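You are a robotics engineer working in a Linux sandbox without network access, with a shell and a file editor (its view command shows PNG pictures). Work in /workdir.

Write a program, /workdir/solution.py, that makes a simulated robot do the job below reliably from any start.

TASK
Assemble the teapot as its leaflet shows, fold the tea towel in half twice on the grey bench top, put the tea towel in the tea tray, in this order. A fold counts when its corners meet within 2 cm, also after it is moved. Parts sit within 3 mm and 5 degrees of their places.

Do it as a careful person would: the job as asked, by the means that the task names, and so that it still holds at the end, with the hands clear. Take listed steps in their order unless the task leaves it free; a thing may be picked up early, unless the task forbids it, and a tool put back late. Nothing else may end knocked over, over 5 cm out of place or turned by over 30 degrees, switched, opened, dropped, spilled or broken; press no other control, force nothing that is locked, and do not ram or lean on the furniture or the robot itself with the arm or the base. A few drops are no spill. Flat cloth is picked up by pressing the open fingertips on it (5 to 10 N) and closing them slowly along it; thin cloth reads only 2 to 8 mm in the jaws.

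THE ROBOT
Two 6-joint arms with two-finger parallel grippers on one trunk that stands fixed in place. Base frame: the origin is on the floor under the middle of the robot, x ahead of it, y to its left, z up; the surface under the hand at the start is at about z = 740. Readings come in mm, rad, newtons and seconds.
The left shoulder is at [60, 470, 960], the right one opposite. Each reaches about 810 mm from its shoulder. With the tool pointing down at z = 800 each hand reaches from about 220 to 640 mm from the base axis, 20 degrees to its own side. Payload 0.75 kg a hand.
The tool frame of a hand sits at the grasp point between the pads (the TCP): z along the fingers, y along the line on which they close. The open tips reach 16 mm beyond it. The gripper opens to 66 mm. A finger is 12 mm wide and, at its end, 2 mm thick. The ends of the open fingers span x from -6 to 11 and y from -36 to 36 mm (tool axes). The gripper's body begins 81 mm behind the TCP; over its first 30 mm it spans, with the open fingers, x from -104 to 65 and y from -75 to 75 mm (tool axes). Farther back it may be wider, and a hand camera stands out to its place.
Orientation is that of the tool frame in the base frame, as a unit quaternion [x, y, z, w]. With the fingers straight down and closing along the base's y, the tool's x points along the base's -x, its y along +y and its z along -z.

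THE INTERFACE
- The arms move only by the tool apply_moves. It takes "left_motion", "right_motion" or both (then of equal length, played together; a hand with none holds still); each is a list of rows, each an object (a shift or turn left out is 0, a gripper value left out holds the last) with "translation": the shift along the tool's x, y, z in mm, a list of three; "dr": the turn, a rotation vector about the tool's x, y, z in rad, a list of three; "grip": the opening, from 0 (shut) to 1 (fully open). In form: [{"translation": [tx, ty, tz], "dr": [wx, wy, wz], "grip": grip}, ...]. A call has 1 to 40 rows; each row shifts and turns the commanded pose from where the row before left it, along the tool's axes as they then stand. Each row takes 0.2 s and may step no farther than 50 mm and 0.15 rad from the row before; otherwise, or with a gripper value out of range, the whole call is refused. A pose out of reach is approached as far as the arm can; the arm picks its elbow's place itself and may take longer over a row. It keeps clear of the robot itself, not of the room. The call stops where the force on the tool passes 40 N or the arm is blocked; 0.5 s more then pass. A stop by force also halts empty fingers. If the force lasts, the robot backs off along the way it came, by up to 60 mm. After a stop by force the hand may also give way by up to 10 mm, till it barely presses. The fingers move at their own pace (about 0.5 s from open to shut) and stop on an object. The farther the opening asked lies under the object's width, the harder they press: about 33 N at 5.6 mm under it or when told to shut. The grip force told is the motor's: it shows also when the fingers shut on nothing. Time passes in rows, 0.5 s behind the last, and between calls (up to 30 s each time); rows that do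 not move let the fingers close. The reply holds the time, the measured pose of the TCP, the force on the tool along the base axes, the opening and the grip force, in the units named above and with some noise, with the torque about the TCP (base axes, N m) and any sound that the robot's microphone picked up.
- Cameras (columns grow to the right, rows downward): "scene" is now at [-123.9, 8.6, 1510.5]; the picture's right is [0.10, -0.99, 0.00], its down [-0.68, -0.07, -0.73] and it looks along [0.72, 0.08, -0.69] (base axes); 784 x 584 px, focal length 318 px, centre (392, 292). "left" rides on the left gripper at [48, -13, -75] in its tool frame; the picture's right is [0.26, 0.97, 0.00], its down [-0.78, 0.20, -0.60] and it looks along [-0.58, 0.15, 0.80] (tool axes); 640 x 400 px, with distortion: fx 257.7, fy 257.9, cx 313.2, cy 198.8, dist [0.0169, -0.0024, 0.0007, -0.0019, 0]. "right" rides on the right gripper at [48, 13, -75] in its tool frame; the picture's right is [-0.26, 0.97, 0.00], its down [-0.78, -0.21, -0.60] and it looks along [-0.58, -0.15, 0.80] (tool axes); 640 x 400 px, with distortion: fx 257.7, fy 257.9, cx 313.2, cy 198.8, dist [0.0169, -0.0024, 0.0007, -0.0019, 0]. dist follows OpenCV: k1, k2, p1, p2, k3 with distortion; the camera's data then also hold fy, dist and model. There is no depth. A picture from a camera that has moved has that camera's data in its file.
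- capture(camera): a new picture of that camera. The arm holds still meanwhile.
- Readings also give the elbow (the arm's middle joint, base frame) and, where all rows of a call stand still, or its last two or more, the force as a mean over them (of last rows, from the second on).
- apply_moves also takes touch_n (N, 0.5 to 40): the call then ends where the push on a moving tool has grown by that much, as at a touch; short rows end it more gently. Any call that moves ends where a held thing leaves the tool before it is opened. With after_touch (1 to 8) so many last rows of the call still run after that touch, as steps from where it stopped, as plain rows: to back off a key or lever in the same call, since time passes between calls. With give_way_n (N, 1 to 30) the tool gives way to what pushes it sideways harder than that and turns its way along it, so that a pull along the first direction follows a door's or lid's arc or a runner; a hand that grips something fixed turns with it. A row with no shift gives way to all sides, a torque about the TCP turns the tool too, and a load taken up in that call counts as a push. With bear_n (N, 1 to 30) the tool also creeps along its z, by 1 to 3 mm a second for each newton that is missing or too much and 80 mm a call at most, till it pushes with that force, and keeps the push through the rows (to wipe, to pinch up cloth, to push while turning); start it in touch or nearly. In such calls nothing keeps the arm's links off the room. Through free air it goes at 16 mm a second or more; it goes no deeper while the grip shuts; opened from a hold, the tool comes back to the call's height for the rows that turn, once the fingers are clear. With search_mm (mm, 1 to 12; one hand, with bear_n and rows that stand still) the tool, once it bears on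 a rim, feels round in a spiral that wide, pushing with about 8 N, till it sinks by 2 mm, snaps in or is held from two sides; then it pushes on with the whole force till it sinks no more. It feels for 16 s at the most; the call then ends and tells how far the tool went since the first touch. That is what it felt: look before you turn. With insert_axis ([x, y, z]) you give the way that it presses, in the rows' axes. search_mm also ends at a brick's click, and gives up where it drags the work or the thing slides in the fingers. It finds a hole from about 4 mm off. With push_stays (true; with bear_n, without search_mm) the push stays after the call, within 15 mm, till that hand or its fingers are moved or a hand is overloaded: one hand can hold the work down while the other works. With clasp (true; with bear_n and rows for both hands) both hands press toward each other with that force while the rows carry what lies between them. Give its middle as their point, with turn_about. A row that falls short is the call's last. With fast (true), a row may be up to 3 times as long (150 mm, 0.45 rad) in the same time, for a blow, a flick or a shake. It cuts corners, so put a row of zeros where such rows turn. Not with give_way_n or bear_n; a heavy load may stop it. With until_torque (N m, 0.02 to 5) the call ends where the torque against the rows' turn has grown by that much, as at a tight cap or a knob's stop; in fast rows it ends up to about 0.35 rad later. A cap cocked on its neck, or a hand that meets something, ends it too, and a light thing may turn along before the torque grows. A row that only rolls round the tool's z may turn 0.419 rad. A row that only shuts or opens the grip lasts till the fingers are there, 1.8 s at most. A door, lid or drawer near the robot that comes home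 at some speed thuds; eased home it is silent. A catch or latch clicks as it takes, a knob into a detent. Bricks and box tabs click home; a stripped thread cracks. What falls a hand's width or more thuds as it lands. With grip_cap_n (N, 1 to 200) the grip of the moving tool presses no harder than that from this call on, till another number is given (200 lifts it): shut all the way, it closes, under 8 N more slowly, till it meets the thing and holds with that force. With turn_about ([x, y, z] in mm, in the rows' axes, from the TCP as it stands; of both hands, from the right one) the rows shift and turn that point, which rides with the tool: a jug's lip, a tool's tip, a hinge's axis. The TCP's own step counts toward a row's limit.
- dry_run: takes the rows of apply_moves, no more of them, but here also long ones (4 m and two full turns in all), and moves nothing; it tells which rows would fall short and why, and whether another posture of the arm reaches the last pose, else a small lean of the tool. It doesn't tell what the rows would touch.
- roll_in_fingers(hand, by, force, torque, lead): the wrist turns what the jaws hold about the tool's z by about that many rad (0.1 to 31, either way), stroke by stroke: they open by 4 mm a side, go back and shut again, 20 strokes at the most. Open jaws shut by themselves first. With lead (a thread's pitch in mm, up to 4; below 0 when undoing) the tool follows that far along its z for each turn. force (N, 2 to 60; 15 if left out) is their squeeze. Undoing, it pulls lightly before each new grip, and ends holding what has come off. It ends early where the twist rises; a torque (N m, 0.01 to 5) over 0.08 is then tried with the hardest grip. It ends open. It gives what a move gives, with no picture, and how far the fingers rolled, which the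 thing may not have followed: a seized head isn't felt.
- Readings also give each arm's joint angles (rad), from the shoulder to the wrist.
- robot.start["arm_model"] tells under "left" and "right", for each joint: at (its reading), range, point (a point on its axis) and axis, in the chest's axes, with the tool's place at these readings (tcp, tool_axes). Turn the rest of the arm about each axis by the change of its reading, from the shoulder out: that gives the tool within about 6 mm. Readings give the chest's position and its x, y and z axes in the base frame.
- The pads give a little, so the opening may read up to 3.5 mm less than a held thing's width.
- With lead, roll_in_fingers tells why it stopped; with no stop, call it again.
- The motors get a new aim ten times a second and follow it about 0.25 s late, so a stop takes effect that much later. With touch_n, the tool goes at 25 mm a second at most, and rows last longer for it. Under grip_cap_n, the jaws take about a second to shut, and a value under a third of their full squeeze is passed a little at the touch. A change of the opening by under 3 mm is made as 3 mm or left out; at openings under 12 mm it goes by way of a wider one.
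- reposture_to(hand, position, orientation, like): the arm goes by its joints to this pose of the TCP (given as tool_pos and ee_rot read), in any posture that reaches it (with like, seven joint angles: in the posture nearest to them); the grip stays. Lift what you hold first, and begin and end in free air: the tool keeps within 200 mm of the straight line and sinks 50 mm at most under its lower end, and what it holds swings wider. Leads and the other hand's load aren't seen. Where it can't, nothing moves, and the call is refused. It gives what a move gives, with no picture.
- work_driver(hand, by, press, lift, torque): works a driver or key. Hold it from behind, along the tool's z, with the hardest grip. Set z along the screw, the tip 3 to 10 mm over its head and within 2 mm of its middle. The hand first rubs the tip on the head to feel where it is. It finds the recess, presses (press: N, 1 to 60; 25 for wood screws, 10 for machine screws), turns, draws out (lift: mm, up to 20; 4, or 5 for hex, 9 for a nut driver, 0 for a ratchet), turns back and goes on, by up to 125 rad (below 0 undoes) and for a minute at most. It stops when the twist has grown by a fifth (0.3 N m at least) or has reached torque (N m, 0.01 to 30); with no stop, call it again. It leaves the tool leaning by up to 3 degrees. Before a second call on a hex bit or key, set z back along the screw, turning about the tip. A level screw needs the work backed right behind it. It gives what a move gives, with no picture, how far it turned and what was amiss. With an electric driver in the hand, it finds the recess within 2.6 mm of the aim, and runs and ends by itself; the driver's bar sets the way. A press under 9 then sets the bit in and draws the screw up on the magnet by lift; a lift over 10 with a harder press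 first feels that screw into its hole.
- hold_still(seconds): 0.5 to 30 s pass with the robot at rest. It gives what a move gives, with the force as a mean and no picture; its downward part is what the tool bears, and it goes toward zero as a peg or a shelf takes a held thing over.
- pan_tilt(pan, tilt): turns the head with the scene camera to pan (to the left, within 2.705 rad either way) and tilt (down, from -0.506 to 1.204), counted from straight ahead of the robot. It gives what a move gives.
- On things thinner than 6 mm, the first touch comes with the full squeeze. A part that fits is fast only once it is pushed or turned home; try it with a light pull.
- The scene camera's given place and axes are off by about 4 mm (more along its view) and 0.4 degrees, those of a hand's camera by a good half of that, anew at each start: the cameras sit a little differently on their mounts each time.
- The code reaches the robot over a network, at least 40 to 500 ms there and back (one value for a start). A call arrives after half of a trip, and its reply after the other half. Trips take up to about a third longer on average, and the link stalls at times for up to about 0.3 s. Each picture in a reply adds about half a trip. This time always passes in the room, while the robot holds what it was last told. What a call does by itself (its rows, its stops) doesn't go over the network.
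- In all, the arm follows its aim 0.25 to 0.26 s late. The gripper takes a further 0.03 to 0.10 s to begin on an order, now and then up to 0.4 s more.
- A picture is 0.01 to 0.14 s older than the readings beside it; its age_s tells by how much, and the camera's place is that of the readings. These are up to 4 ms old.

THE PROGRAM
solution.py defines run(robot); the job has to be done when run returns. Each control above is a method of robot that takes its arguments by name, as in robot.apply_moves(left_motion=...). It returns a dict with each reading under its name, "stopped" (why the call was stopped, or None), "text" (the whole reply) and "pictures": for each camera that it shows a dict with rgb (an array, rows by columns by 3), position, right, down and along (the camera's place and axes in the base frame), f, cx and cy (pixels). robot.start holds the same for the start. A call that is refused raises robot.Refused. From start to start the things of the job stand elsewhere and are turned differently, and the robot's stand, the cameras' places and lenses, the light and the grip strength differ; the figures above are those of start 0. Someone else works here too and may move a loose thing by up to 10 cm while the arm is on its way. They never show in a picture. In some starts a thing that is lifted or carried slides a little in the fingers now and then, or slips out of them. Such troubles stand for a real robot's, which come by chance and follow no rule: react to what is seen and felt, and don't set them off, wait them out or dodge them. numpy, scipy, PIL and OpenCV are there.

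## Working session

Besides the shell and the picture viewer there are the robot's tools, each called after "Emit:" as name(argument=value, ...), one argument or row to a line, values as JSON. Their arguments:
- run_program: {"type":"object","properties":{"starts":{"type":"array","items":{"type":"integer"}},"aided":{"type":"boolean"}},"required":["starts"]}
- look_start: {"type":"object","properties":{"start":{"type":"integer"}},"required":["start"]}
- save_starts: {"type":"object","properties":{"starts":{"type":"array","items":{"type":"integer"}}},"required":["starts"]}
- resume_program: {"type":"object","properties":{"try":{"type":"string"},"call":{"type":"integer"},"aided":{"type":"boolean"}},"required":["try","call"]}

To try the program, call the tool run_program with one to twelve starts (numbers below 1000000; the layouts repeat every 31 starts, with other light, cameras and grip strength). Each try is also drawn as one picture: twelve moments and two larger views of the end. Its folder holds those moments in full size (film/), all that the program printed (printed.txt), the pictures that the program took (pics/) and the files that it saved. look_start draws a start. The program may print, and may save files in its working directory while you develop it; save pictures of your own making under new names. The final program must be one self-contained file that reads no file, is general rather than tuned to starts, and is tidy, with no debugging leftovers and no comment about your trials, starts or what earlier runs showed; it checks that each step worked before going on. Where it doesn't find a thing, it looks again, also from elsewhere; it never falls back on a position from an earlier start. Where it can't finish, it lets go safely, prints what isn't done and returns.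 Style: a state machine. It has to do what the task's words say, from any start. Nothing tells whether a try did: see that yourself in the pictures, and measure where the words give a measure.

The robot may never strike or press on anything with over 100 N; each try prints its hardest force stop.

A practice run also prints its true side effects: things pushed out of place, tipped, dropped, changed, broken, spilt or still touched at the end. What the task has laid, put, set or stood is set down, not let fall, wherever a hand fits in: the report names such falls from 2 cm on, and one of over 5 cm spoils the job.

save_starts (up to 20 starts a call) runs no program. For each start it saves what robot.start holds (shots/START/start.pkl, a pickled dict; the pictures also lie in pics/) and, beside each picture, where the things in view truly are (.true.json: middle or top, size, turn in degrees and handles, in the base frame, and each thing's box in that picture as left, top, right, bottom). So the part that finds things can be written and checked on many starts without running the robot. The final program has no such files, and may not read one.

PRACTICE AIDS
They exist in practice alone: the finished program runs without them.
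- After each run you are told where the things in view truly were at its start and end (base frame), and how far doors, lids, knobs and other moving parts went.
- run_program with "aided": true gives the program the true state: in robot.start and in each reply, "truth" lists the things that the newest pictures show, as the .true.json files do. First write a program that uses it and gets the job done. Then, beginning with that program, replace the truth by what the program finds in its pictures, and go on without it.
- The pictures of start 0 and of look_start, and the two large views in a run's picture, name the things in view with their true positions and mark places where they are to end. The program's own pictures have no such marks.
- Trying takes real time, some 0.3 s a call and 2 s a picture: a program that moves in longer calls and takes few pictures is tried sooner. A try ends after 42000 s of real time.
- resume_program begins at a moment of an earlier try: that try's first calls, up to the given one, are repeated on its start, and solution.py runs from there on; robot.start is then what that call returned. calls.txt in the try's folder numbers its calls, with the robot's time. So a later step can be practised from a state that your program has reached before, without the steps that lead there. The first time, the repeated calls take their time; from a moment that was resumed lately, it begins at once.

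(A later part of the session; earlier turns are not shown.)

```bash
cd /workdir && python build.py lib && (timeout 3000 python dev/mock.py "range(31)" 180 > /tmp/mock.out 2>&1 &) ; cat src/00_head.py src/10_arm.py src/20_view.py | grep -v "#DBG"
```

```text
"""Assemble the teapot, fold the tea towel twice and lay it in the tea tray.

The robot first finds everything with its cameras and calibrates both arms on what it sees and touches.
Job, at the end of this file, is the state machine; the sections before it hold what its states use.
Lengths are in mm and angles in rad, in the robot's base frame unless said otherwise.
"""
from collections import namedtuple
from contextlib import suppress
from itertools import product, takewhile

import cv2
import numpy as np
from scipy.optimize import least_squares
from scipy.spatial import cKDTree
from scipy.spatial.transform import Rotation

DEG = np.pi / 180
BENCH = 740.0
UP = np.array([0.0, 0.0, 1.0])


class StepFailed(Exception):
    """A step did not come out as it should."""


def rot(vector):
    return Rotation.from_rotvec(vector).as_matrix()


def rot_y(angle):
    c, s = np.cos(angle), np.sin(angle)
    return np.array([[c, 0, s], [0, 1, 0], [-s, 0, c]])


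def rot_z(angle):
    c, s = np.cos(angle), np.sin(angle)
    return np.array([[c, -s, 0], [s, c, 0], [0, 0, 1]])


def rotvec(matrix):
    return Rotation.from_matrix(matrix).as_rotvec()


def length(vector):
    return np.linalg.norm(vector, axis=-1)


def unit(vector):
    return vector / (length(vector)[..., None] + 1e-12)


def at_height(point, z):
    return np.array([point[0], point[1], z], float)


def bearing(vector):
    return np.arctan2(vector[1], vector[0])


def direction(angle):
    return np.array([np.cos(angle), np.sin(angle), 0.0])


def wrap(angle, period=2 * np.pi):
    return (angle + period / 2) % period - period / 2
# ---------------------------------------------------------------- arms

UPPER_ARM, FOREARM, HAND = 305.85, 300.0, 199.7
MAX_OPENING = 66.0
FINGERTIP = np.array([3.5, 0.0, 16.0])
TOOL_DOWN = np.diag([-1.0, 1.0, -1.0])
CAMERA_MOUNT = {"left": ([47.72, -12.53, -76.33], [-0.5437, -0.4186, 1.2640]),
                "right": ([48.93, 12.48, -74.88], [-0.4482, -0.5821, 1.7588])}


class Arm:
    """Kinematics, calibration and friction state of one arm. A pose is (point, axes)."""

    def __init__(self, side):
        self.side = side
        self.sign = 1 if side == "left" else -1
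        self.shoulder = self.given_shoulder = np.array([60.0, 470.0 * self.sign, 960.0])
        self.rest = np.array([230.0, 660.0 * self.sign, 1060.0])     # out of the scene camera's way
        self.stand = np.eye(3)      # how the arm is tilted on its shoulder
        self.mount = (np.array(CAMERA_MOUNT[side][0]), rot(CAMERA_MOUNT[side][1]))
        self.joints = np.zeros(6)   # as the motors read them
        self.offset = np.zeros(6)   # true angle minus reading
        self.slack = np.zeros(6)    # where each aim stands in its friction band, -1 to 1
        self.trend = np.zeros(6)    # which way each joint was last sent, -1 to 1
        self.opening = MAX_OPENING
        self.force = np.zeros(3)

    def chain(self, q):
        """Elbow, wrist, TCP and tool axes at the joint angles q."""
        upper = self.stand @ rot_z(q[0]) @ rot_y(q[1])
        fore = upper @ rot_y(q[2])
        axes = fore @ rot_z(q[3]) @ rot_y(q[4]) @ rot_z(q[5])
        elbow = self.shoulder + UPPER_ARM * upper[:, 2]
        wrist = elbow + FOREARM * fore[:, 2]
        return elbow, wrist, wrist + HAND * axes[:, 2], axes

    def forward(self, q):
        return self.chain(q)[2:]

    def inverse(self, pose):
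        """The joint angles for a pose; toward one that is too far, the elbow still stays a little bent."""
        return self.angles((pose[0] - self.shoulder) @ self.stand, self.stand.T @ pose[1], 20 * DEG)

    @staticmethod
    def angles(point, axes, least_bend=0.0):
        """The joint angles for a pose given in the shoulder's frame."""
        wrist = point - HAND * axes[:, 2]
        cosine = (wrist @ wrist - UPPER_ARM ** 2 - FOREARM ** 2) / (2 * UPPER_ARM * FOREARM)
        elbow = np.arccos(np.clip(cosine, -1, np.cos(least_bend)))
        waist = bearing(wrist)
        shoulder = (np.arctan2(length(wrist[:2]), wrist[2])
                    - np.arctan2(FOREARM * np.sin(elbow), UPPER_ARM + FOREARM * np.cos(elbow)))
        rest = (rot_z(waist) @ rot_y(shoulder + elbow)).T @ axes
        twist = wrap(np.arctan2(rest[1, 2], rest[0, 2]), np.pi)
        rest = rot_z(-twist) @ rest
        return np.array([waist, shoulder, elbow, twist,
                         np.arctan2(rest[0, 2], rest[2, 2]), np.arctan2(rest[1, 0], rest[1, 1])])

    def cramped(self, pose):
        """Whether the hand comes near the arm's own foot or the wrist nearly straight."""
        return length((pose[0] - self.shoulder)[:2]) < 165 or self.inverse(pose)[4] < 6 * DEG

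    def reaches(self, pose, margin=2.0):
        """Whether the pose keeps clear of the joints' ends and of a straight elbow or wrist."""
        q = self.inverse(pose) / DEG
        return (q[1] < 81.3 - margin and 27 < q[2] < 158 and abs(q[3]) < 87 - 6 * margin
                and 5 + 3 * margin < q[4] < 125 - 5 * margin and abs(q[5]) < 166 and not self.cramped(pose))

    @property
    def pose(self):
        return self.forward(self.joints + self.offset)

    @property
    def parked(self):
        return length(self.pose[0] - self.rest) < 30

    def facing(self, point, lean=0.0, roll=0.0):
        """Tool axes pointing down at a point, leaning away from the shoulder."""
        return rot_z(bearing(point - self.shoulder)) @ rot_y(-lean) @ rot_z(roll) @ TOOL_DOWN

    @staticmethod
    def friction(q):
        """Sag under gravity and half the width of the friction band, for each joint."""
        fore, hand = np.sin(q[1] + q[2]), np.sin(q[1] + q[2] + q[4])
        load = np.sin(q[1]) + 0.76 * fore + 0.19 * hand
        sag = np.array([0, 14.2 * load, 9.2 * fore, 0, 5.2 * hand, 0])
        band = np.array([2.2, 4.3 + 6.6 * abs(load), 5.5, 2.1, 2.6, 2.1])
        return sag / 1000, band / 1000

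    def aim(self, q, slack):
        sag, band = self.friction(q)
        return q - sag + slack * band

    def aims(self, path):
        """Joint aims that take the tool along the path, beginning with the present aim."""
        q, goals = self.joints, [self.inverse(pose) - self.offset for pose in path]
        slack = np.where((goals[0] - q) * self.trend > 0, self.trend, self.slack)
        aims = [self.aim(q, slack)]
        for index, goal in enumerate(goals):
            ahead = np.clip(slack + (goal - q) / 0.0005, -1, 1)
            if index == 0:
                aims.append(self.aim(q, slack + 0.8 * (ahead - slack)))
            q, slack = goal, ahead
            aims.append(self.aim(q, slack))
        self.trend = slack
        return np.array(aims)

    def read(self, reply, aim=None):
        """Take in the readings, and work out where the last aim stands in the friction band."""
        side = self.side
        axes = Rotation.from_quat(reply[side + "_ee_rot"]).as_matrix()
        self.joints = self.angles(reply[side + "_tool_pos"] - self.given_shoulder, axes)
        self.opening = reply[side + "_gripper_width"]
        self.force = np.array(reply[side + "_ft_force"])
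        if aim is not None:
            sag, band = self.friction(self.joints)
            self.slack = np.clip((aim - self.joints + sag) / band, -1, 1)

    def line(self, goal, step=30.0, start=None, count=None):
        """Poses along a straight line; the hand turns the way that its wrist allows."""
        point, axes = start = start or self.pose
        change = self.inverse(goal) - self.inverse(start)
        yaw = rotvec(goal[1] @ axes.T)[2]
        yaw += 2 * np.pi * np.round((change[0] - change[5] - yaw) / (2 * np.pi))
        rest = rotvec(rot_z(-yaw) @ goal[1] @ axes.T)
        turn = abs(yaw) + length(rest)
        count = count or int(np.ceil(max(length(goal[0] - point) / step, turn / min(0.12, step / 150), 1)))
        return [(point + (goal[0] - point) * t, rot_z(yaw * t) @ rot(rest * t) @ axes)
                for t in np.arange(1, count + 1) / count]

    def sweep(self, goal, count):
        """Poses on the way to the goal with each joint turning evenly."""
        return [self.forward(q) for q in np.linspace(self.inverse(self.pose), self.inverse(goal), count + 1)[1:]]


def tips_of(pose):
    return pose[0] + pose[1] @ FINGERTIP


def tips_at(point, axes):
    return point - axes @ FINGERTIP, axes


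def raised(pose, height):
    return pose[0] + height * UP, pose[1]


def withdrawn(pose, distance):
    return pose[0] - distance * pose[1][:, 2], pose[1]


def in_step(ways):
    """Each arm's poses, regrouped as goals that hold one pose for every arm."""
    return [dict(zip(ways, poses)) for poses in zip(*ways.values())]


def rows_between(poses):
    return [{"translation": (a[1].T @ (b[0] - a[0])).tolist(), "dr": rotvec(a[1].T @ b[1]).tolist()}
            for a, b in zip(poses, poses[1:])]


class Rig:
    """The robot's motions, in true poses."""

    def __init__(self, robot):
        self.robot = robot
        self.left, self.right = self.arms = Arm("left"), Arm("right")
        for arm in self.arms:
            arm.read(robot.start)

    def play(self, rows, aims=None, **options):
        """One call of apply_moves; aims are the joint aims at which its rows end."""
        reply = self.robot.apply_moves(**{arm.side + "_motion": rows[arm] for arm in rows}, **options)
        stopped = reply["stopped"]
        for arm in self.arms:
            arm.read(reply, (aims or {}).get(arm))
            if stopped and arm in rows:
                arm.read(reply, arm.joints)
                arm.trend = arm.slack
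        if stopped:
            raise StepFailed(stopped)

    def follow(self, paths, opening=None):
        """Move the arms together along paths of equal length, with the jaws going evenly to an opening if given."""
        aims = {arm: arm.aims(path) for arm, path in paths.items()}
        parts = 1
        for arm in aims:
            rows = rows_between([arm.forward(q) for q in aims[arm]])
            parts = np.maximum(parts, [max(length(np.array(row["translation"])) / 46,
                                           length(np.array(row["dr"])) / 0.14) for row in rows])
        rows = {}
        for arm, coarse in aims.items():
            fine = [coarse[0]]
            for a, b, n in zip(coarse, coarse[1:], np.ceil(parts).astype(int)):
                fine += [a + (b - a) * (k + 1) / n for k in range(n)]
            aims[arm] = fine[1:] + fine[-1:] * 2
            rows[arm] = rows_between([arm.forward(q) for q in fine]) + [{}, {}]
            if opening:
                for row, gap in zip(rows[arm], np.linspace(arm.opening, opening, len(fine))[1:]):
                    row["grip"] = gap / MAX_OPENING
        for first in range(0, len(rows[arm]), 40):
            batch = slice(first, first + 40)
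            self.play({arm: rows[arm][batch] for arm in rows}, {arm: aims[arm][batch][-1] for arm in rows})

    def move(self, arm, *poses, step=30.0, **options):
        """Move one arm in straight lines through the poses."""
        path = [arm.pose]
        for pose in poses:
            path += arm.line(pose, step, path[-1])
        self.follow({arm: path[1:]}, **options)

    def together(self, *goals, step=30.0):
        """Move the arms in step through the goals, each of which holds a pose for every arm."""
        paths = {arm: [arm.pose] for arm in goals[0]}
        for goal in goals:
            count = max(len(arm.line(goal[arm], step, path[-1])) for arm, path in paths.items())
            for arm, path in paths.items():
                path += arm.line(goal[arm], start=path[-1], count=count)
        self.follow({arm: path[1:] for arm, path in paths.items()})

    def shift(self, arm, by, **options):
        point, axes = arm.pose
        self.move(arm, (point + by, axes), **options)

    def settle(self, arm, pose, tolerance=1.0, step=15.0):
        """Move to the pose and correct until the readings agree with it."""
        for _ in range(5):
            if length(arm.pose[0] - pose[0]) < tolerance:
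                break
            self.move(arm, pose, step=step)
            if arm.pose[0][2] > pose[0][2] + 4 and arm.force[2] > 7:
                self.shift(arm, 15 * UP, step=3)
                raise StepFailed(f"the {arm.side} hand has come down on something")

    def press(self, arms, force):
        """Sink in short steps until each hand pushes down with this force; the arms are stiffer close in."""
        for _ in range(14):
            steps = {arm: -UP * max(length((arm.pose[0] - arm.shoulder)[:2]) / 280, 1.2)
                     for arm in arms if arm.force[2] < force}
            if not steps:
                return
            self.play({arm: [{"translation": (step @ arm.pose[1]).tolist()}, {}, {}] for arm, step in steps.items()})
        raise StepFailed("the fingers found nothing to press on")

    def stroke(self, shifts, openings):
        """Shift each hand evenly while its jaws go through these openings."""
        self.play({arm: [{"translation": (shift @ arm.pose[1] / len(openings)).tolist(), "grip": opening / MAX_OPENING}
                         for opening in openings] + [{}, {}] for arm, shift in shifts.items()})

    def grip(self, arms, *openings, **options):
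        """Take the jaws through these openings, in mm."""
        rows = [{"grip": float(np.clip(opening / MAX_OPENING, 0, 1))} for opening in openings] + [{}]
        self.play({arm: rows for arm in arms}, **options)
# ---------------------------------------------------------------- pictures

# A finger's edges as the hand camera sees them, and its hull; y counts outward from its pad.
FINGER_EDGES = np.array([[[7.3, 0.0, 15.6], [1.3, -0.1, 15.5]],
                         [[-1.8, 0.2, 12.5], [-22.26, 5.91, -43.5]],
                         [[9.44, 2.83, 13.5], [15.83, 16.83, -18.5]]])
FINGER_HULLS = [np.array([[9.3, 0, 15.6], [-0.7, 0, 15.6], [9.3, 2.5, 15.6], [-28, 7, -58], [19, 24, -35],
                          [5, 34, -62]]),
                np.array([[19, 8, -31], [21, 23, -33], [17, 34, -35], [8, 44, -46], [-25, 60, -66], [-25, 20, -66]])]


def on_fingers(points, opening):
    """Points of one finger, placed on both in the tool frame."""
    return [(points + [0, opening / 2, 0]) * [1, sign, 1] for sign in (1, -1)]


class View:
    """A picture with the pose of its camera; a hand's picture follows that arm's calibration."""

    def __init__(self, picture, arm=None, joints=None):
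        self.rgb = picture["rgb"]
        self.focal = np.array([picture["f"], picture.get("fy", picture["f"])])
        self.centre = np.array([picture["cx"], picture["cy"]])
        self.distortion = np.array(picture.get("dist", np.zeros(5)), float)
        self.arm = arm
        hidden = np.pad(np.zeros(np.subtract(self.rgb.shape[:2], 2), np.uint8), 1, constant_values=1)
        if arm:
            self.joints = arm.joints if joints is None else joints
            self.follow_arm()
            for hull in FINGER_HULLS:
                for points in on_fingers(hull, arm.opening):
                    pixels = self.lens((points - arm.mount[0]) @ arm.mount[1]).astype(np.int32)
                    cv2.fillConvexPoly(hidden, cv2.convexHull(pixels), 1)
        else:
            axes = np.column_stack([picture[key] for key in ("right", "down", "along")])
            self.given = np.array(picture["position"], float), rot(rotvec(axes))
            self.correct(np.zeros(6))
        self.clear = cv2.dilate(hidden, np.ones((9, 9))) == 0
        self.smooth = cv2.GaussianBlur(self.rgb.astype(np.float32) + 25, (0, 0), 0.7)
        self.tone = np.log(self.smooth)
        slope = cv2.Sobel(self.tone, -1, 1, 0) + 1j * cv2.Sobel(self.tone, -1, 0, 1)
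        # The direction across the edges at each pixel, as a complex number with its angle doubled.
        self.grain = (slope ** 2).sum(2) / ((abs(slope) ** 2).sum(2) + 0.05)
        # Lightness, red over green and green over blue, each against the bare bench.
        self.colour = (self.tone - self.bench_tone()) @ np.float32([[1 / 3, 1, 0], [1 / 3, -1, 1], [1 / 3, 0, -1]])

    def follow_arm(self):
        point, axes = self.tool = self.arm.forward(self.joints + self.arm.offset)
        self.eye, self.axes = point + axes @ self.arm.mount[0], axes @ self.arm.mount[1]

    def correct(self, error):
        """Shift and turn the scene camera from its given pose, along its own axes."""
        point, axes = self.given
        self.error, self.eye, self.axes = error, point + axes @ error[:3], axes @ rot(error[3:])

    def lens(self, points):
        """Pixels of points given in the camera's frame."""
        k1, k2, p1, p2, _ = self.distortion
        x, y = np.moveaxis(points[..., :2] / np.maximum(points[..., 2:], 1), -1, 0)
        r2 = np.minimum(x * x + y * y, 4)
        gain = 1 + k1 * r2 + k2 * r2 * r2 + np.clip(2 * p1 * y + 2 * p2 * x, -0.1, 0.1)
        return np.stack([x * gain + p2 * r2, y * gain + p1 * r2], -1) * self.focal + self.centre

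    def project(self, points):
        return self.lens((points - self.eye) @ self.axes)

    def cast(self, pixel, z):
        """The point at height z that a pixel shows."""
        ideal = cv2.undistortPoints(((pixel - self.centre) / self.focal).reshape(1, 1, 2), np.eye(3), self.distortion)
        ray = self.axes @ np.append(ideal, 1)
        return self.eye + ray * (z - self.eye[2]) / min(ray[2], -0.05)

    def sample(self, image, pixels):
        x, y = np.moveaxis(np.rint(pixels).astype(int), -1, 0)
        return image[np.clip(y, 0, image.shape[0] - 1), np.clip(x, 0, image.shape[1] - 1)]

    def colour_at(self, grid):
        return cv2.remap(self.colour, self.project(grid).astype(np.float32), None, cv2.INTER_LINEAR)

    def shows(self, points):
        return self.sample(self.clear, self.project(points))

    def bench_tone(self):
        pixels = self.project(np.mgrid[260:880:10, -480:560:10, BENCH:BENCH + 1].reshape(3, -1).T)
        tones = self.sample(self.tone, pixels[self.sample(self.clear, pixels)])
        grey = tones[abs(tones[:, 0] - tones[:, 1] - 0.05) < 0.2]
        return np.median(grey if len(grey) > 20 else self.tone[self.clear], axis=0)

    def nearest_edges(self, pixels, normals, reach):
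        """How far along each normal the likeliest edge lies, and its weight from 0 to 1."""
        steps = np.arange(-reach - 1, reach + 1.01, 0.5)
        shades = 0
        for side in (-1, 0, 1):
            spots = (pixels + side * normals[:, ::-1] * [1, -1])[:, None] + normals[:, None] * steps[:, None]
            shades += cv2.remap(self.smooth, spots.astype(np.float32), None, cv2.INTER_CUBIC,
                                borderMode=cv2.BORDER_REPLICATE)
        slope = length((shades[:, 2:] - shades[:, :-2]) / shades.mean(1, keepdims=True))
        before, peak, after, steps = slope[:, :-2], slope[:, 1:-1], slope[:, 2:], steps[2:-2]
        merit = np.sqrt(peak) * ((peak >= before) & (peak > after)) * np.exp(-(steps / reach) ** 2)
        best = np.arange(len(pixels)), merit.argmax(1)
        fine = 0.25 * (after - before)[best] / ((2 * peak - before - after)[best] + 1e-9)
        return steps[best[1]] + np.clip(fine, -0.5, 0.5), np.minimum(peak[best] / 0.1, 1) * (merit[best] > 0)


def normals_of(pixels, ahead):
    return unit((ahead - pixels)[:, ::-1] * [1, -1])


def calibrate_mount(arm, pictures):
    """Find where the camera sits on the hand from the fingers, which stay put in all its pictures."""
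    view = View({**pictures[0], "rgb": np.mean([picture["rgb"] for picture in pictures], axis=0)}, arm)
    start, end = np.concatenate(on_fingers(FINGER_EDGES, arm.opening)).transpose(1, 0, 2)
    shares = np.linspace(0, 1, 14)[:, None, None]
    points, ahead = [(start + (end - start) * t).reshape(-1, 3) for t in (shares, shares + 0.01)]
    place, axes = arm.mount

    def mount(change):
        return place + 2 * change[:3], rot(0.25 * DEG * change[3:]) @ axes

    def project(spots, change):
        return view.lens((spots - mount(change)[0]) @ mount(change)[1])

    change = np.zeros(6)
    for reach in (22, 10, 4, 2):
        pixels = project(points, change)
        normals = normals_of(pixels, project(ahead, change))
        gaps, weights = view.nearest_edges(pixels, normals, reach)
        weights *= ((pixels > 3) & (pixels < np.array(view.rgb.shape[1::-1]) - 4)).all(1)
        change = least_squares(
            lambda c: np.append((((project(points, c) - pixels) * normals).sum(1) - gaps) * weights, 0.3 * c),
            change, loss="soft_l1", f_scale=0.15 * reach).x
    arm.mount = mount(change)
```

```bash
cd /workdir && cat src/30_parts.py src/40_calib.py src/50_bench.py  | grep -v "#DBG"
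```

```text
# ---------------------------------------------------------------- the teapot's parts

class Part:
    """A round part, given by its section (radius, height) and recognised by outline and colour.

    creases: corners of the section that show as lines even where they are no silhouette.
    patches: circles (radius, height) on it, each with its colour against the bench.
    """

    def __init__(self, name, section, creases, patches):
        self.name, self.creases, self.patches = name, creases, patches
        self.section = np.array(section, float)
        self.radius, self.height = self.section.max(0)
        solid = np.zeros((420, 280), np.uint8)
        cv2.fillPoly(solid, [np.rint((self.section + [0, 2]) * 4).astype(np.int32)], 1)
        self.solid = cv2.erode(solid, np.ones((3, 3))) > 0

    def hides(self, points, eye):
        """Which of the points the part hides from the eye, all in its own frame."""
        rays = unit(eye - points)
        first = np.maximum(((UP * self.height / 2 - points) * rays).sum(1) - 70, 1.2)
        spots = points[:, None] + rays[:, None] * (first[:, None] + np.arange(140))[..., None]
        return self.solid[np.clip(spots[..., 2] * 4 + 8.5, 0, 419).astype(int),
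                          np.minimum(length(spots[..., :2]) * 4 + 0.5, 279).astype(int)].any(1)

    def outline(self, eye, step):
        """Points on the lines that show from the eye, and points just ahead of them on those lines."""
        far = length(eye[:2]) + 1e-6
        sides = np.roll(self.section, -1, 0) - self.section
        found = []
        for index, (r, z) in enumerate(self.section):
            (dr0, dz0), (dr, dz) = sides[index - 1], sides[index]
            if r == 0:
                continue
            angles = np.linspace(-np.pi, np.pi, int(2 * np.pi * r / step) + 4, endpoint=False)
            below, above = [b * (far * np.cos(angles) - r) > a * (eye[2] - z) for a, b in ((dr0, dz0), (dr, dz))]
            shown = (below != above) & (dr0 * dz > dz0 * dr) | below & above & (index in self.creases)
            found += [[(r, z, angle), (r, z, angle + 0.01)] for angle in angles[shown]]
            cosine = (r + dr / dz * (eye[2] - z)) / far if dz > 0 else 1
            count = int(np.hypot(dr, dz) / step + 0.5) if abs(cosine) < 0.95 else 0
            found += [[(r + dr * t, z + dz * t, sign * np.arccos(cosine)) for t in np.add(k, (0.5, 0.6)) / count]
                      for k in range(count) for sign in (1, -1)]
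        r, z, angle = np.array(found).T
        points, ahead = np.stack([r * np.cos(angle + bearing(eye)), r * np.sin(angle + bearing(eye)), z], -1)
        shown = ~self.hides(points, eye)
        return points[shown], ahead[shown]

    def swatches(self, eye):
        """Visible points on the patches, and their colours."""
        circle = np.array([direction(angle) for angle in np.arange(12) * 30 * DEG])
        points = np.concatenate([r * circle + z * UP for r, z, _ in self.patches])
        colours = np.repeat([colour for _, _, colour in self.patches], len(circle), axis=0)
        shown = ~self.hides(points, eye)
        return points[shown], colours[shown]


BLACK, WHITE, GREEN, CREAM = (-0.87, 0.02, 0.0), (0.38, 0.02, 0.04), (-0.83, -0.22, 0.19), (0.19, 0.07, 0.26)
STEEL = -0.35, np.nan, -0.01    # It mirrors the towel, so its redness tells nothing.
BASE = Part("warmer base",
            [(0, 0), (59.9, 0), (59.9, 4.5), (58.4, 6), (45, 6), (45, 11.5), (43.5, 13), (41, 13), (41, 6), (28, 6),
             (28, 11), (26, 11), (24.6, 9.5), (24.6, 6), (0, 6)],
            [6, 7, 10, 11], [(55, 6, BLACK), (34, 6, BLACK)])
DISH = Part("candle dish", [(0, 0), (23.9, 0), (23.9, 13), (21.1, 13), (19.6, 11.5), (19.6, 4), (0, 4)],
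            [2, 4, 5], [(22.5, 13, GREEN), (12, 4, GREEN)])
TEALIGHT = Part("tealight", [(0, 0), (19, 0), (18.5, 16), (0, 16)], [2], [(11, 16, WHITE)])
RING = Part("warmer ring", [(45.6, 1.5), (47, 0), (48.9, 0), (48.9, 45), (47.1, 45), (45.6, 43.5)],
            [3, 5], [(49, 22, STEEL), (45.5, 30, STEEL)])
TEAPOT = Part("teapot",
              [(0, 0), (45, 0), (45, 6), (51.4, 6), (60.3, 22.9), (61.4, 39.5), (60.8, 50.6), (53.2, 67.5),
               (40, 75.4), (28.9, 80.2), (28.9, 92), (25.9, 92), (25.9, 78.2), (50, 50), (40, 10), (0, 10)],
              [9], [(47, 71.5, CREAM), (57, 60, CREAM)])
STRAINER = Part("strainer",
                [(0, 0), (24.4, 0), (24.4, 55.7), (29, 55.7), (29, 66), (28, 67), (22.4, 67), (21, 65.5), (21, 3),
                 (0, 3)],
                [4, 7], [(24.4, 25, STEEL), (21, 50, BLACK), (29, 61, STEEL)])
LID = Part("lid",
           [(0, 0), (19, 0), (19, 8), (29.8, 8), (29.8, 10), (25.7, 14), (8.7, 14), (8.7, 28.6), (5.4, 32), (0, 32)],
           [6], [(20, 14, CREAM), (4, 32, GREEN)])
PARTS = [BASE, DISH, TEALIGHT, RING, TEAPOT, STRAINER, LID]
UPRIGHT = np.eye(3)
FALLEN = 85.3 * DEG     # the strainer's tilt when it lies on its side
GOOD_MATCH, FAIR_MATCH = 0.42, 0.27


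class Sighting:
    """A part's pose as one picture shows it. screens holds the poses of parts that may hide it."""

    def __init__(self, view, part, pose, screens=None):
        self.view, self.part, self.screens = view, part, screens or {}
        self.eye, self.camera_axes = view.eye, view.axes
        self.foot, self.axes = pose
        self.merit = self.share = 0.0

    @property
    def distance(self):
        return length(self.view.eye - self.foot)

    @property
    def middle(self):
        return self.foot + self.axes[:, 2] * self.part.height / 2

    @property
    def tilt(self):
        return np.arccos(min(self.axes[2, 2], 1))

    def unscreened(self, points):
        shown = np.ones(len(points), bool)
        for part, (foot, axes) in self.screens.items():
            if part is not self.part:
                shown &= ~part.hides((points - foot) @ axes, (self.view.eye - foot) @ axes)
        return shown

    def lines(self):
        """The outline's points, their pixels and the normals there."""
        step = max(2 * self.distance / self.view.focal[0], self.part.radius / 12)
        outline = self.part.outline((self.view.eye - self.foot) @ self.axes, step)
        points, ahead = self.foot + np.array(outline) @ self.axes.T
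        shown = self.unscreened(points)
        pixels = self.view.project(points[shown])
        return points[shown], pixels, normals_of(pixels, self.view.project(ahead[shown]))

    def search(self, reach):
        """Slide the part to where outline and colours match best, within so many pixels."""
        view = self.view
        points, pixels, normals = self.lines()
        swatches, colours = self.part.swatches((view.eye - self.foot) @ self.axes)
        swatches = self.foot + swatches @ self.axes.T
        shown = self.unscreened(swatches)
        if len(points) < 10 or not shown.any():
            self.merit = self.share = 0.0
            return self
        shifts = np.mgrid[-reach:reach + 1, -reach:reach + 1].reshape(2, -1, 1).transpose(1, 2, 0)

        def mean_in_view(values, spots):
            clear = view.sample(view.clear, spots)
            return (values * clear).mean(1) / np.maximum(clear.mean(1), 0.45)

        match = view.sample(view.grain, pixels + shifts) * (normals @ [1, -1j]) ** 2
        spots = view.project(swatches[shown]) + shifts
        spread = [0.7, 0.22, 0.22] if view.arm else [0.4, 0.13, 0.13]
        misfit = length(np.nan_to_num(view.sample(view.colour, spots) - colours[shown]) / spread)
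        merit = mean_in_view(match.real, pixels + shifts) * np.sqrt(mean_in_view(1 / (1 + misfit ** 2), spots))
        best = merit.argmax()
        self.merit, self.share = merit[best], view.sample(view.clear, pixels + shifts[best]).mean()
        if self.merit > 0 and reach:
            middle = points.mean(0)
            self.foot = self.foot + view.cast(view.project(middle) + shifts[best], middle[2]) - middle
        return self

    def refine(self, rise=0.3, tip=0.2 * DEG):
        """Fit the outline to the edges. rise and tip: how far height and tilt may be off."""
        view = self.view
        stiffness = np.diag(1 / np.array([20, 20, rise, tip, tip]) ** 2)
        total = np.zeros(5)
        for reach in (4, 3, 3, 2, 2) if self.distance < 300 else (3, 2, 2, 2):
            points, pixels, normals = self.lines()
            clear = view.sample(view.clear, pixels)
            if clear.sum() < 10:
                break
            gaps, weights = view.nearest_edges(pixels, normals, reach)
            weights *= clear * 10 / clear.sum() / (1 + (3 * gaps / reach) ** 2)
            pivot = self.middle
            motions = [*np.eye(3), *(np.cross(axis, points - pivot) for axis in self.axes.T[:2])]
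            slopes = np.array([((view.project(points + motion / 1000) - pixels) * normals).sum(1) * 1000
                               for motion in motions])
            step = np.linalg.solve(slopes * weights @ slopes.T + stiffness, slopes * weights @ gaps - stiffness @ total)
            total += step
            turn = rot(self.axes[:, :2] @ step[3:])
            self.foot, self.axes = pivot + step[:3] + turn @ (self.foot - pivot), turn @ self.axes
        return self.search(0)

    def crispness(self):
        """The merit, weighed by how exactly the outline lies on edges."""
        _, pixels, normals = self.lines()
        clear = self.view.sample(self.view.clear, pixels)
        if clear.sum() < 10:
            return 0.0
        gaps, weights = self.view.nearest_edges(pixels, normals, 2)
        return self.merit * (weights / (1 + (2 * gaps) ** 2))[clear].mean()


def likeliest(view, part, guesses, reach, stray, screens=None):
    """The best sighting that grows out of these (pose, odds); stray is how far it may move from its guess."""
    def score(pose, odds):
        seen = Sighting(view, part, pose, screens).search(reach).refine(0.6, 0.5 * DEG)
        return (seen.crispness() + 0.04) * odds / (1 + (length(seen.foot - pose[0]) / stray) ** 2), seen

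    scores = [score(*guess) for guess in guesses]
    return max(scores, key=lambda scored: scored[0])[1]


def as_held(view, part, hold, slides, swings):
    """The part in the fingers, which may have slid by so many mm or swung by so many degrees from its hold."""
    tips, axes = tips_of(view.tool), view.tool[1]
    guesses = []
    for slide, swing in product((0, *slides), (0, *swings)):
        swung = axes @ rot_y(swing * DEG)
        pose = tips + swung @ (hold[0] - FINGERTIP) - slide * UP, swung @ hold[1]
        guesses.append((pose, (0.7 if slide else 1) * (0.6 if swing else 1)))
    return likeliest(view, part, guesses, 5, 3.0)


def fallen_poses(middle, count):
    """The strainer lying on its side over a point, in so many directions."""
    turns = [rot_z(2 * np.pi * k / count) @ rot_y(FALLEN) for k in range(count)]
    return [(middle + 27 * UP - STRAINER.height / 2 * axes[:, 2], axes) for axes in turns]
# ---------------------------------------------------------------- calibration

# The readings are truest with the tool pointing down at this place, counted from the shoulder.
MID_RANGE, MID_RANGE_ERROR = np.array([450.0, 0.0, -160.0]), np.array([1.0, 0.0, 0.3])
ARM_SPREAD = np.array([2.5 * DEG] * 6 + [5.0] * 3 + [0.5 * DEG] * 2)
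SCENE_SPREAD = np.array([4.0] * 3 + [0.4 * DEG] * 3)


class Calibration:
    """The errors of both arms and of the scene camera, fitted to sightings of the parts and touches of the bench."""

    def __init__(self, arms, scene, found):
        self.arms, self.scene, self.found = arms, scene, found
        self.sightings, self.touches = [], []
        self.feet = {s.part: s.foot for s in found}
        self.values = np.concatenate([np.zeros(29), *(s.foot[:2] for s in found)])

    def apply(self, values):
        self.values = values
        for arm, error in zip(self.arms, values[:22].reshape(2, 11) * ARM_SPREAD):
            arm.offset, arm.shoulder, arm.stand = error[:6], arm.given_shoulder + error[6:9], rot([*error[9:], 0])
        self.scene.correct(values[22:28] * SCENE_SPREAD)
        self.feet = {part: at_height(spot, BENCH) for part, spot in zip(self.feet, values[29:].reshape(-1, 2))}
        for view in {s.view for s in self.sightings}:
            view.follow_arm()

    def adjust(self):
        sightings = self.found + self.sightings
        seen = np.array([(s.foot + s.axes[:, 2] * s.part.height / 2 - s.eye) @ s.camera_axes for s in sightings])
        rays, ranges = unit(seen), length(seen)
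        across = 0.5 + 0.0015 * ranges
        along = 1.5 + 0.002 * ranges ** 2 / [s.part.radius for s in sightings]

        def errors(values):
            self.apply(values)
            middles = [arm.forward(arm.angles(MID_RANGE, TOOL_DOWN) + arm.offset)[0] - arm.given_shoulder
                       for arm in self.arms]
            gaps = [tips_of(arm.forward(joints + arm.offset))[2] - z for arm, joints, z in self.touches]
            misses = [(self.feet[s.part] + UP * s.part.height / 2 - s.view.eye) @ s.view.axes for s in sightings]
            misses -= seen * (1 + values[28] / 100)
            depth = (misses * rays).sum(1)
            misses = misses / across[:, None] + rays * (depth / along - depth / across)[:, None]
            misses /= (1 + (misses ** 2).sum(1, keepdims=True) / 4) ** 0.3
            return np.concatenate([values[:29], (middles - MID_RANGE - MID_RANGE_ERROR).ravel() / 0.8,
                                   2 * np.arcsinh(np.array(gaps) / 0.6), misses.ravel()])

        self.apply(least_squares(errors, self.values, max_nfev=12).x)

    def sight(self, view, reach, tip):
        view.follow_arm()
        poses = {part: (foot, UPRIGHT) for part, foot in self.feet.items()}
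        near = [Sighting(view, part, pose, poses).search(reach) for part, pose in poses.items()
                if length(pose[0] - view.eye) < 650]
        fitted = [s.refine(30, tip) for s in near if s.merit > 0.25 and s.share > 0.7]
        return [s for s in fitted if s.merit > GOOD_MATCH]

    def add_views(self, views):
        for view in views:
            known = sum(s.view.arm is view.arm for s in self.sightings)
            self.sightings += self.sight(view, 45 if known < 6 else 20, 2 * DEG)
            self.adjust()
        self.sightings = [s for view in views for s in self.sight(view, 10, 0.3 * DEG)]
        self.adjust()
        if any(sum(s.view.arm is arm for s in self.sightings) < 5 for arm in self.arms):
            raise StepFailed("a hand's camera saw too few parts to calibrate its arm")
# ---------------------------------------------------------------- what stands on the bench

RED, WOOD = (-0.21, 0.77, 0.09), (-0.31, 0.34, 0.33)
TOWEL_SIZE = np.array([282.0, 402.0])
CLOTH = 1.0
TRAY_FLOOR = BENCH + 6
SQUARE = np.array([[-1, -1, 1], [1, -1, 1], [1, 1, 1], [-1, 1, 1]])
TOWEL_SHAPE = SQUARE * [*TOWEL_SIZE / 2, 2]
TRAY_SHAPE = SQUARE * [132, 101, 14]
LEAFLET_SHAPE = np.array([[0, -210, 0], [125, -210, 265], [125, 210, 265], [0, 210, 0]])
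# The teapot's handle and spout: distance from its axis toward the handle, and height.
HANDLE = np.array([(68, 68), (80, 70), (93, 62), (95, 45), (90, 30), (75, 24)])
SPOUT = np.array([(-73, 32), (-81, 50), (-88, 68), (-95, 81)])
# Boxes round the hand, each from its lowest to its highest corner; for a finger, y counts outward from its pad.
FINGER_BOXES = np.array([[(-7, 0, 0), (12, 9, 16)], [(-14, 0, -20), (17, 18, 0)], [(-23, 0, -45), (22, 35, -20)],
                         [(-30, 0, -81), (22, 40, -45)]])
BODY_BOXES = np.array([[(-27, -75, -105), (24, 75, -81)], [(-104, -26, -135), (-30, 26, -95)],
                       [(24, -28, -95), (65, 28, -70)], [(-38, -38, -225), (38, 38, -105)]])
FOREARM_RADIUS = 45
DECK = np.mgrid[172:173, -700:701:25, BENCH:870:30].reshape(3, -1).T
# Nearer than this line the robot's deck hides the bench from the scene camera.
SIGHT_LINE = np.mgrid[232:233, -700:701:20, BENCH:BENCH + 1].reshape(3, -1).T


def likeness(view, colour):
    return np.exp(-(((view.colour - colour) / [0.6, 0.22, 0.16]) ** 2).sum(2))


def along_sides(corners, count):
    shares = ((np.arange(count) + 0.5) / count)[:, None, None]
    return (corners + (np.roll(corners, -1, 0) - corners) * shares).reshape(-1, 3)


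def inset(corners, point):
    """How far a point lies inside a convex outline whose corners run anticlockwise."""
    inward = np.cross(UP, unit(np.roll(corners, -1, 0) - corners))
    return ((point - corners) * inward).sum(1).min()


def contrast(view, image, outlines, margin=4):
    """For each rectangle, how much higher the image is just inside than just outside its sides."""
    sides = np.roll(outlines, -1, -2) - outlines
    rim = outlines + np.multiply.outer(np.linspace(0.05, 0.95, 10), sides)
    inward = margin * unit(np.roll(sides, -1, -2))
    steps = view.sample(image, view.project(rim + inward)) - view.sample(image, view.project(rim - inward))
    return np.average(steps, (0, -1), weights=rim[..., 0] > SIGHT_LINE[0, 0])


def fit_rectangle(view, image, shape, nearest, most_turned):
    """The corners of the shape where it has the most contrast on the bench."""
    guesses = np.mgrid[nearest:830:30, -720:721:30, -most_turned:most_turned + 1:10].reshape(3, -1).T
    for margin in (30, 12, 6, 4):
        outlines = np.array([shape @ rot_z(yaw * DEG).T + [x, y, BENCH] for x, y, yaw in guesses])
        best = contrast(view, image, outlines, margin).argmax()
        guesses = guesses[best] + np.mgrid[-4:5, -4:5, -4:5].reshape(3, -1).T * [1, 1, 0.3] * margin / 4
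    return outlines[best]


def handle_bearing(view, foot):
    angles = np.arange(0, 360, 2) * DEG
    match = 0
    for line, colour in ((HANDLE, GREEN), (SPOUT, CREAM)):
        points = np.array([foot + line[:, :1] * direction(angle) + line[:, 1:] * UP for angle in angles])
        beside = ~TEAPOT.hides(points.reshape(-1, 3) - foot + 150 * unit(points.reshape(-1, 3) - view.eye),
                               view.eye - foot).reshape(len(angles), -1)
        match += ((view.sample(likeness(view, colour), view.project(points)) - 0.3) * beside).sum(1)
    return angles[(match + np.roll(match, 1) + np.roll(match, -1)).argmax()]


def surface(part, handle=0.0):
    """Points all over a part, in its own frame."""
    circle = np.array([direction(angle) for angle in np.arange(0, 360, 20) * DEG])
    points = [r * circle + z * UP for r, z in part.section[:part.section[:, 1].argmax() + 1]] + [[part.height * UP]]
    if part is TEAPOT:
        points += [[(r + 7 * np.sign(r)) * direction(handle) + (z + 7) * UP for r, z in (*HANDLE, *SPOUT)]]
    return np.concatenate(points)


class Bench:
    """Where things were last seen, and how much room they leave."""

    def __init__(self):
        self.feet = {}
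        self.fallen = {}    # the axes of a part that lies on its side
        self.handle = 0.0
        self.towel = self.tray = self.leaflet = None

    @property
    def poses(self):
        return {part: (foot, self.fallen.get(part, UPRIGHT)) for part, foot in self.feet.items()}

    def note(self, part, foot, axes):
        self.feet[part] = foot
        self.fallen.pop(part, None)
        if axes[2, 2] < np.cos(FALLEN / 2):
            self.fallen[part] = axes

    def read_flat_things(self, view):
        paper = np.clip(view.colour[..., 0] / 0.25, 0, 1)
        cloth = cv2.morphologyEx(likeness(view, RED), cv2.MORPH_CLOSE, np.ones((15, 15)))
        for name, image, *sought in (("towel", cloth, TOWEL_SHAPE, 250, 85),
                                     ("tray", likeness(view, WOOD), TRAY_SHAPE, 250, 85),
                                     ("leaflet", paper, LEAFLET_SHAPE, 550, 25)):
            found, known = fit_rectangle(view, image, *sought), getattr(self, name)
            if contrast(view, image, found) > max(0.2, 0 if known is None else contrast(view, image, known)):
                setattr(self, name, found)

    def scan(self, view, part, height=BENCH):
        """The best match for a part with its foot at this height, anywhere but in the leaflet's drawings."""
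        cells = np.mgrid[230:880:80, -720:900:100, height:height + 0.5].reshape(3, -1).T
        reaches = (60 * view.focal[0] / np.maximum((cells - view.eye) @ view.axes[:, 2], 300)).astype(int)
        found = [Sighting(view, part, (cell, UPRIGHT)).search(reach)
                 for cell, reach, shown in zip(cells, reaches, view.shows(cells)) if shown]
        rays = self.leaflet - view.eye
        hidden = (view.eye + rays * (BENCH - view.eye[2]) / np.minimum(rays[:, 2:], -20)) * [1, 1, 0]
        found = sorted((seen for seen in found if inset(hidden, seen.foot) < 0), key=lambda seen: -seen.merit)
        return max((seen.search(2).refine() for seen in found[:4]), key=lambda seen: seen.merit)

    def find_stray(self, view, earlier, part):
        """Where a lost part may lie: the spot that is neither bare bench nor as it was in an earlier picture."""
        grid = np.mgrid[200:900:2.5, -600:760:2.5, BENCH:BENCH + 1][..., 0].transpose(1, 2, 0)
        now, then = view.colour_at(grid), earlier.colour_at(grid)
        change = length(now - np.clip(now, cv2.erode(then, np.ones((5, 5))), cv2.dilate(then, np.ones((5, 5)))))
        known = np.zeros(view.clear.shape, np.uint8)
        for points in (self.leaflet, *(foot + surface(other, self.handle)
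                                       for other, foot in self.feet.items() if other is not part)):
            cv2.fillConvexPoly(known, cv2.convexHull(view.project(points).astype(np.int32)), 1)
        free = view.sample(cv2.dilate(known, np.ones((7, 7))), view.project(grid)) == 0
        new = np.clip(np.minimum(change, length(now)) / 0.1 - 0.4, 0, 1) * free * view.shows(grid) * earlier.shows(grid)
        _, share, _, spot = cv2.minMaxLoc(cv2.GaussianBlur(new, (0, 0), 10))
        if share < 0.4:
            raise StepFailed(f"the {part.name} is not to be seen")
        return self.on_top(view.cast(view.project(grid[spot[::-1]]), BENCH + 5))

    def on_top(self, point):
        """The point put on the bench, the flat towel or the tray's floor, whichever is there."""
        on_tray, on_towel = (inset(outline, point) > 0 for outline in (self.tray, self.towel))
        return at_height(point, TRAY_FLOOR if on_tray else BENCH + CLOTH * on_towel)

    def open_spots(self, clearance, *without):
        """Points among the things, on the bare bench or well inside the flat towel, so far from each of them."""
        near = cKDTree(self.obstacles(*without)[:, :2])
        taken = np.array([*self.tray, *self.leaflet, *self.feet.values()])[:, 1]
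        grid = np.mgrid[290:620:30, taken.min():taken.max():30, BENCH:BENCH + 1].reshape(3, -1).T
        return [self.on_top(spot) for spot in grid
                if abs(inset(self.towel, spot)) > 45 and inset(self.tray, spot) < 0
                and near.query(spot[:2])[0] > clearance]

    def footprints(self):
        """Points round everything that the towel has to keep away from."""
        circle = np.array([direction(angle) for angle in np.arange(0, 360, 10) * DEG])
        return np.concatenate([SIGHT_LINE, along_sides(self.tray, 15), self.tray, along_sides(self.leaflet, 20),
                               self.leaflet, self.feet[BASE] + (BASE.radius + 2) * circle])

    def obstacles(self, *without):
        low, high = self.leaflet[[0, 3]], self.leaflet[[1, 2]]
        points = [DECK, along_sides(self.tray, 12) + 4 * UP]
        points += [along_sides(low + (high - low) * share, 15)[::2] for share in np.linspace(0, 1, 12)]
        points += [along_sides(self.leaflet, 15)]
        points += [foot + surface(part, self.handle) @ axes.T
                   for part, (foot, axes) in self.poses.items() if part not in without]
        return np.concatenate(points)


def hand_boxes(opening):
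    return np.sort(np.concatenate([*on_fingers(FINGER_BOXES, opening), BODY_BOXES]), axis=1)


def hand_points(pose, opening):
    """Points all over the hand."""
    shares = np.mgrid[0:1:5j, 0:1:7j, 0:1:4j].reshape(3, -1).T
    return pose[0] + np.concatenate([low + (high - low) * shares for low, high in hand_boxes(opening)]) @ pose[1].T


def room(arm, pose, opening, obstacles):
    """The least distance from the hand and forearm to the obstacles."""
    points = (obstacles - pose[0]) @ pose[1]
    gaps = [length(points - np.clip(points, low, high)).min() for low, high in hand_boxes(opening)]
    elbow, wrist = arm.chain(arm.inverse(pose))[:2]
    shares = np.clip((obstacles - elbow) @ (wrist - elbow) / FOREARM ** 2, 0, 1)
    return min(*gaps, length(obstacles - elbow - shares[:, None] * (wrist - elbow)).min() - FOREARM_RADIUS)


def tool_axes(heading, lean, slant=0.0):
    """The fingers point down, leaning toward the heading and slanting to its right, and close across it."""
    return rot_z(heading) @ rot_y(-lean) @ TOOL_DOWN @ rot([slant, 0, 0])


def route(arm, goal, obstacles, load=None, step=30.0):
    """A path to the goal that rises only as far as needed. load: points of a held thing, in the tool frame."""
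    near = cKDTree(obstacles)

    def free(pose):
        if load is not None:
            points = pose[0] + load @ pose[1].T
            # The soft arm dips on its way, and a load that brushes the towel rucks it up.
            if points[:, 2].min() < BENCH + 38 or near.query(points)[0].min() < 15:
                return False
        return room(arm, pose, arm.opening, obstacles) > 18

    line = arm.line(goal, step)
    line = [arm.pose] + (arm.sweep(goal, len(line)) if any(map(arm.cramped, line)) else line)
    lifts = np.array([next((lift for lift in range(0, 300, 15) if free(raised(pose, lift))), 300) for pose in line])
    lifts = np.minimum(np.maximum.accumulate(lifts), np.maximum.accumulate(lifts[::-1])[::-1])
    lifts = np.max([lifts, np.append(lifts[1:], 0), np.append(0, lifts[:-1])], axis=0)
    path = line[:1]
    for pose in [*map(raised, line, lifts), goal]:
        if len(path) == 1 or not all(map(np.allclose, pose, path[-1])):
            path += arm.line(pose, 1.4 * step, path[-1])
    return path[1:]
```

```bash
cd /workdir && cat src/60_grasp.py src/70_worker.py  | grep -v "#DBG"
```

```text
# ---------------------------------------------------------------- holding the parts

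# tips: height of the fingertips' lower corners on the part; aside: their distance from its axis;
# width: what they close on; gap: their opening beforehand; squeeze: their force in N;
# seat: height of its foot in the finished teapot; depth: how far it sinks in there; socket: the part that takes it.
Fit = namedtuple("Fit", "tips aside width gap squeeze seat depth socket")
FITS = {DISH: Fit(2.0, 0, 48.0, 64, 25, 6.0, 5, BASE),
        TEALIGHT: Fit(4.0, 0, 38.0, 54, 20, 10.0, 9, DISH),
        RING: Fit(27.0, 47.3, 3.4, 26, 25, 6.0, 7, BASE),
        TEAPOT: Fit(81.0, 0, 57.8, 66, 200, 45.0, 6, RING),
        STRAINER: Fit(53.0, 0, 58.0, 66, 20, 82.0, 55, TEAPOT),
        LID: Fit(16.0, 0, 17.4, 40, 20, 141.0, 8, STRAINER)}
LEANS = np.array([*range(0, 51, 5), 53, 56, 59, 62]) * DEG


def grasp_pose(arm, part, foot, axes):
    fit = FITS[part]
    return tips_at(foot + (fit.tips + 6 * abs(axes[2, 0])) * UP + arm.sign * fit.aside * axes[:, 1], axes)


def collar_grasp(pose, axes):
    """The hand's pose with its jaws round the collar of the strainer, whichever way that lies."""
    return tips_at(pose[0] + 61 * pose[1][:, 2] + 9 * axes[:, 2], axes)


def on_edge(spot, axes):
    """The pose of the tilted strainer with the edge of its foot on a spot."""
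    return spot + STRAINER.section[1, 0] * length(axes[:2, 2]) * UP, axes


def vantage(pose):
    """The pose from which the hand's camera sees well what the hand would hold at the given pose."""
    point, axes = pose
    return point + at_height(-45 * axes[:, 2], 50) + 20 * unit(at_height(axes[:, 0], 0)), axes


def hold_cost(arm, part, pose, obstacles):
    """How awkward it is to hold a part in this pose; infinite if it will not do."""
    poses = pose, vantage(pose), raised(pose, FITS[part].depth + 20)
    body, fingers = (pose[0][2] - BENCH + (boxes * pose[1][2]).min(1).sum(1).min()
                     for boxes in (BODY_BOXES, hand_boxes(FITS[part].gap)))
    if body < 5 or fingers < -2 or not all(arm.reaches(each, margin=0.5) for each in poses):
        return np.inf
    gap = min(room(arm, each, FITS[part].gap, obstacles) for each in poses[:2])
    return 3 * max(20 - gap, 0) + 60 * (not all(map(arm.reaches, poses))) if gap > 4 else np.inf


def best_hold(arm, part, foot, lean, obstacles, headings=None, favourite=None):
    """The cost of the handiest hold on an upright part at a place, and its tool axes."""
    straight = bearing(foot - arm.shoulder) if favourite is None else favourite
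    best = np.inf, None
    for heading in straight + np.arange(-135, 136, 15) * DEG if headings is None else headings:
        pose = grasp_pose(arm, part, foot, tool_axes(heading, lean))
        cost = (abs(lean) + 0.2 * abs(wrap(heading - straight))) / DEG + hold_cost(arm, part, pose, obstacles)
        if cost < best[0]:
            best = cost, pose[1]
    return best
# ---------------------------------------------------------------- looking and getting about

class Worker(Rig):
    """The robot with its cameras and what it knows of the bench."""

    def __init__(self, robot):
        super().__init__(robot)
        self.bench = Bench()
        self.scene_error = np.zeros(6)
        self.first_scene = None

    def nearer_arm(self, point):
        return min(self.arms, key=lambda arm: length(arm.shoulder - point))

    def picture(self, camera):
        return self.robot.capture(camera=camera)["pictures"][camera]

    def hand_view(self, arm):
        return View(self.picture(arm.side), arm)

    def overview(self, attempt=0):
        """The bench in the scene camera, with the hands out of the way and the head turned anew at each attempt."""
        self.park(*self.arms)
        self.robot.pan_tilt(pan=(0.05, 0.35, -0.15)[attempt % 3], tilt=0.88)
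        view = View(self.picture("scene"))
        view.correct(self.scene_error)
        self.bench.read_flat_things(view)
        return view

    def travel(self, arm, goal, part=None, load=None, step=35.0):
        others = [hand_points(other.pose, other.opening) for other in self.arms if other is not arm]
        self.follow({arm: route(arm, goal, np.concatenate([self.bench.obstacles(part), *others]), load, step)})

    def park(self, *arms):
        """Take the hands up, back toward their shoulders, and aside."""
        ways = {}
        for arm in arms:
            if not arm.parked:
                point = arm.pose[0]
                out = at_height(point - arm.shoulder, 0)
                high = at_height(arm.shoulder + unit(out) * min(length(out), 430), max(point[2], 1030))
                ways[arm] = [raised(arm.pose, np.clip(1000 - point[2], 0, 120)),
                             *((spot, arm.facing(spot)) for spot in (high, arm.rest))]
        if ways:
            self.together(*in_step(ways), step=40)

    def survey_pictures(self, arm, targets, swing):
        """Pictures of each target from two sides, with the joint angles at which they were taken."""
        shots = []
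        for index, target in enumerate(targets):
            for side, best in ((1, 25), (-1, 50))[::(-1) ** index]:
                heading = bearing(target - arm.shoulder) + side * swing
                for slant in sorted(range(10, 70, 5), key=lambda slant: abs(slant - best - 1)):
                    axes = tool_axes(heading, min(slant - 25, 25) * DEG)
                    eye = at_height(target, 1010) - direction(heading) * (1010 - target[2]) * np.tan(slant * DEG)
                    pose = eye - axes @ arm.mount[0], axes
                    ahead = (eye - arm.shoulder) @ direction(bearing(target - arm.shoulder))
                    if ahead > 160 and arm.reaches(pose) and room(arm, pose, MAX_OPENING, self.bench.obstacles()) > 40:
                        self.travel(arm, pose)
                        shots.append((self.picture(arm.side), arm.joints))
                        break
        self.park(arm)
        return shots

    def feel_bench(self, arm):
        """Touch down lightly at spots far apart; returns the joint angles and the height at each."""
        obstacles = self.bench.obstacles()
        poses = [tips_at(spot, arm.facing(spot)) for spot in self.bench.open_spots(60)]
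        poses = [pose for pose in poses if arm.reaches(raised(pose, 60)) and arm.reaches(pose)
                 and room(arm, pose, MAX_OPENING, obstacles) > 20]
        touches, visited = [], [arm.shoulder * [1, 2, 1]]
        for _ in range(min(4, len(poses))):
            pose = max(poses, key=lambda pose: length(pose[0] - visited).min())
            self.travel(arm, raised(pose, 30))
            self.move(arm, raised(pose, 5), step=5)
            self.press([arm], 8)
            touches.append((arm, arm.joints, tips_of(pose)[2]))
            visited.append(pose[0])
            self.move(arm, raised(pose, 30), step=10)
        self.park(arm)
        return touches

    def survey(self, attempt):
        """Find everything, and calibrate both arms on the parts."""
        self.grip(self.arms, MAX_OPENING)
        bench, scene = self.bench, self.overview(attempt)
        if any(outline is None for outline in (bench.towel, bench.tray, bench.leaflet)):
            raise StepFailed("the tea towel, the tea tray or the leaflet is not to be seen")
        found = [bench.scan(scene, part) for part in PARTS]
        missing = [s.part.name for s in found if s.merit < GOOD_MATCH]
        if missing:
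            raise StepFailed("not to be seen: " + ", ".join(missing))
        bench.feet = {s.part: s.foot for s in found}
        bench.handle = handle_bearing(scene, bench.feet[TEAPOT])
        views = []
        for arm in self.arms:
            targets = sorted(bench.feet.values(), key=lambda foot: length(foot - arm.shoulder))[:3 + attempt]
            shots = self.survey_pictures(arm, targets, (35 - 20 * attempt) * DEG)
            if len(shots) < 3:
                raise StepFailed(f"too few places for the {arm.side} hand to look from")
            calibrate_mount(arm, [picture for picture, _ in shots])
            views += [View(picture, arm, joints) for picture, joints in shots]
        calibration = Calibration(self.arms, scene, found)
        calibration.add_views(views)
        for arm in self.arms:
            calibration.touches += self.feel_bench(arm)
        calibration.adjust()
        bench.feet, self.scene_error, self.first_scene = calibration.feet, scene.error, scene
        bench.read_flat_things(scene)
```

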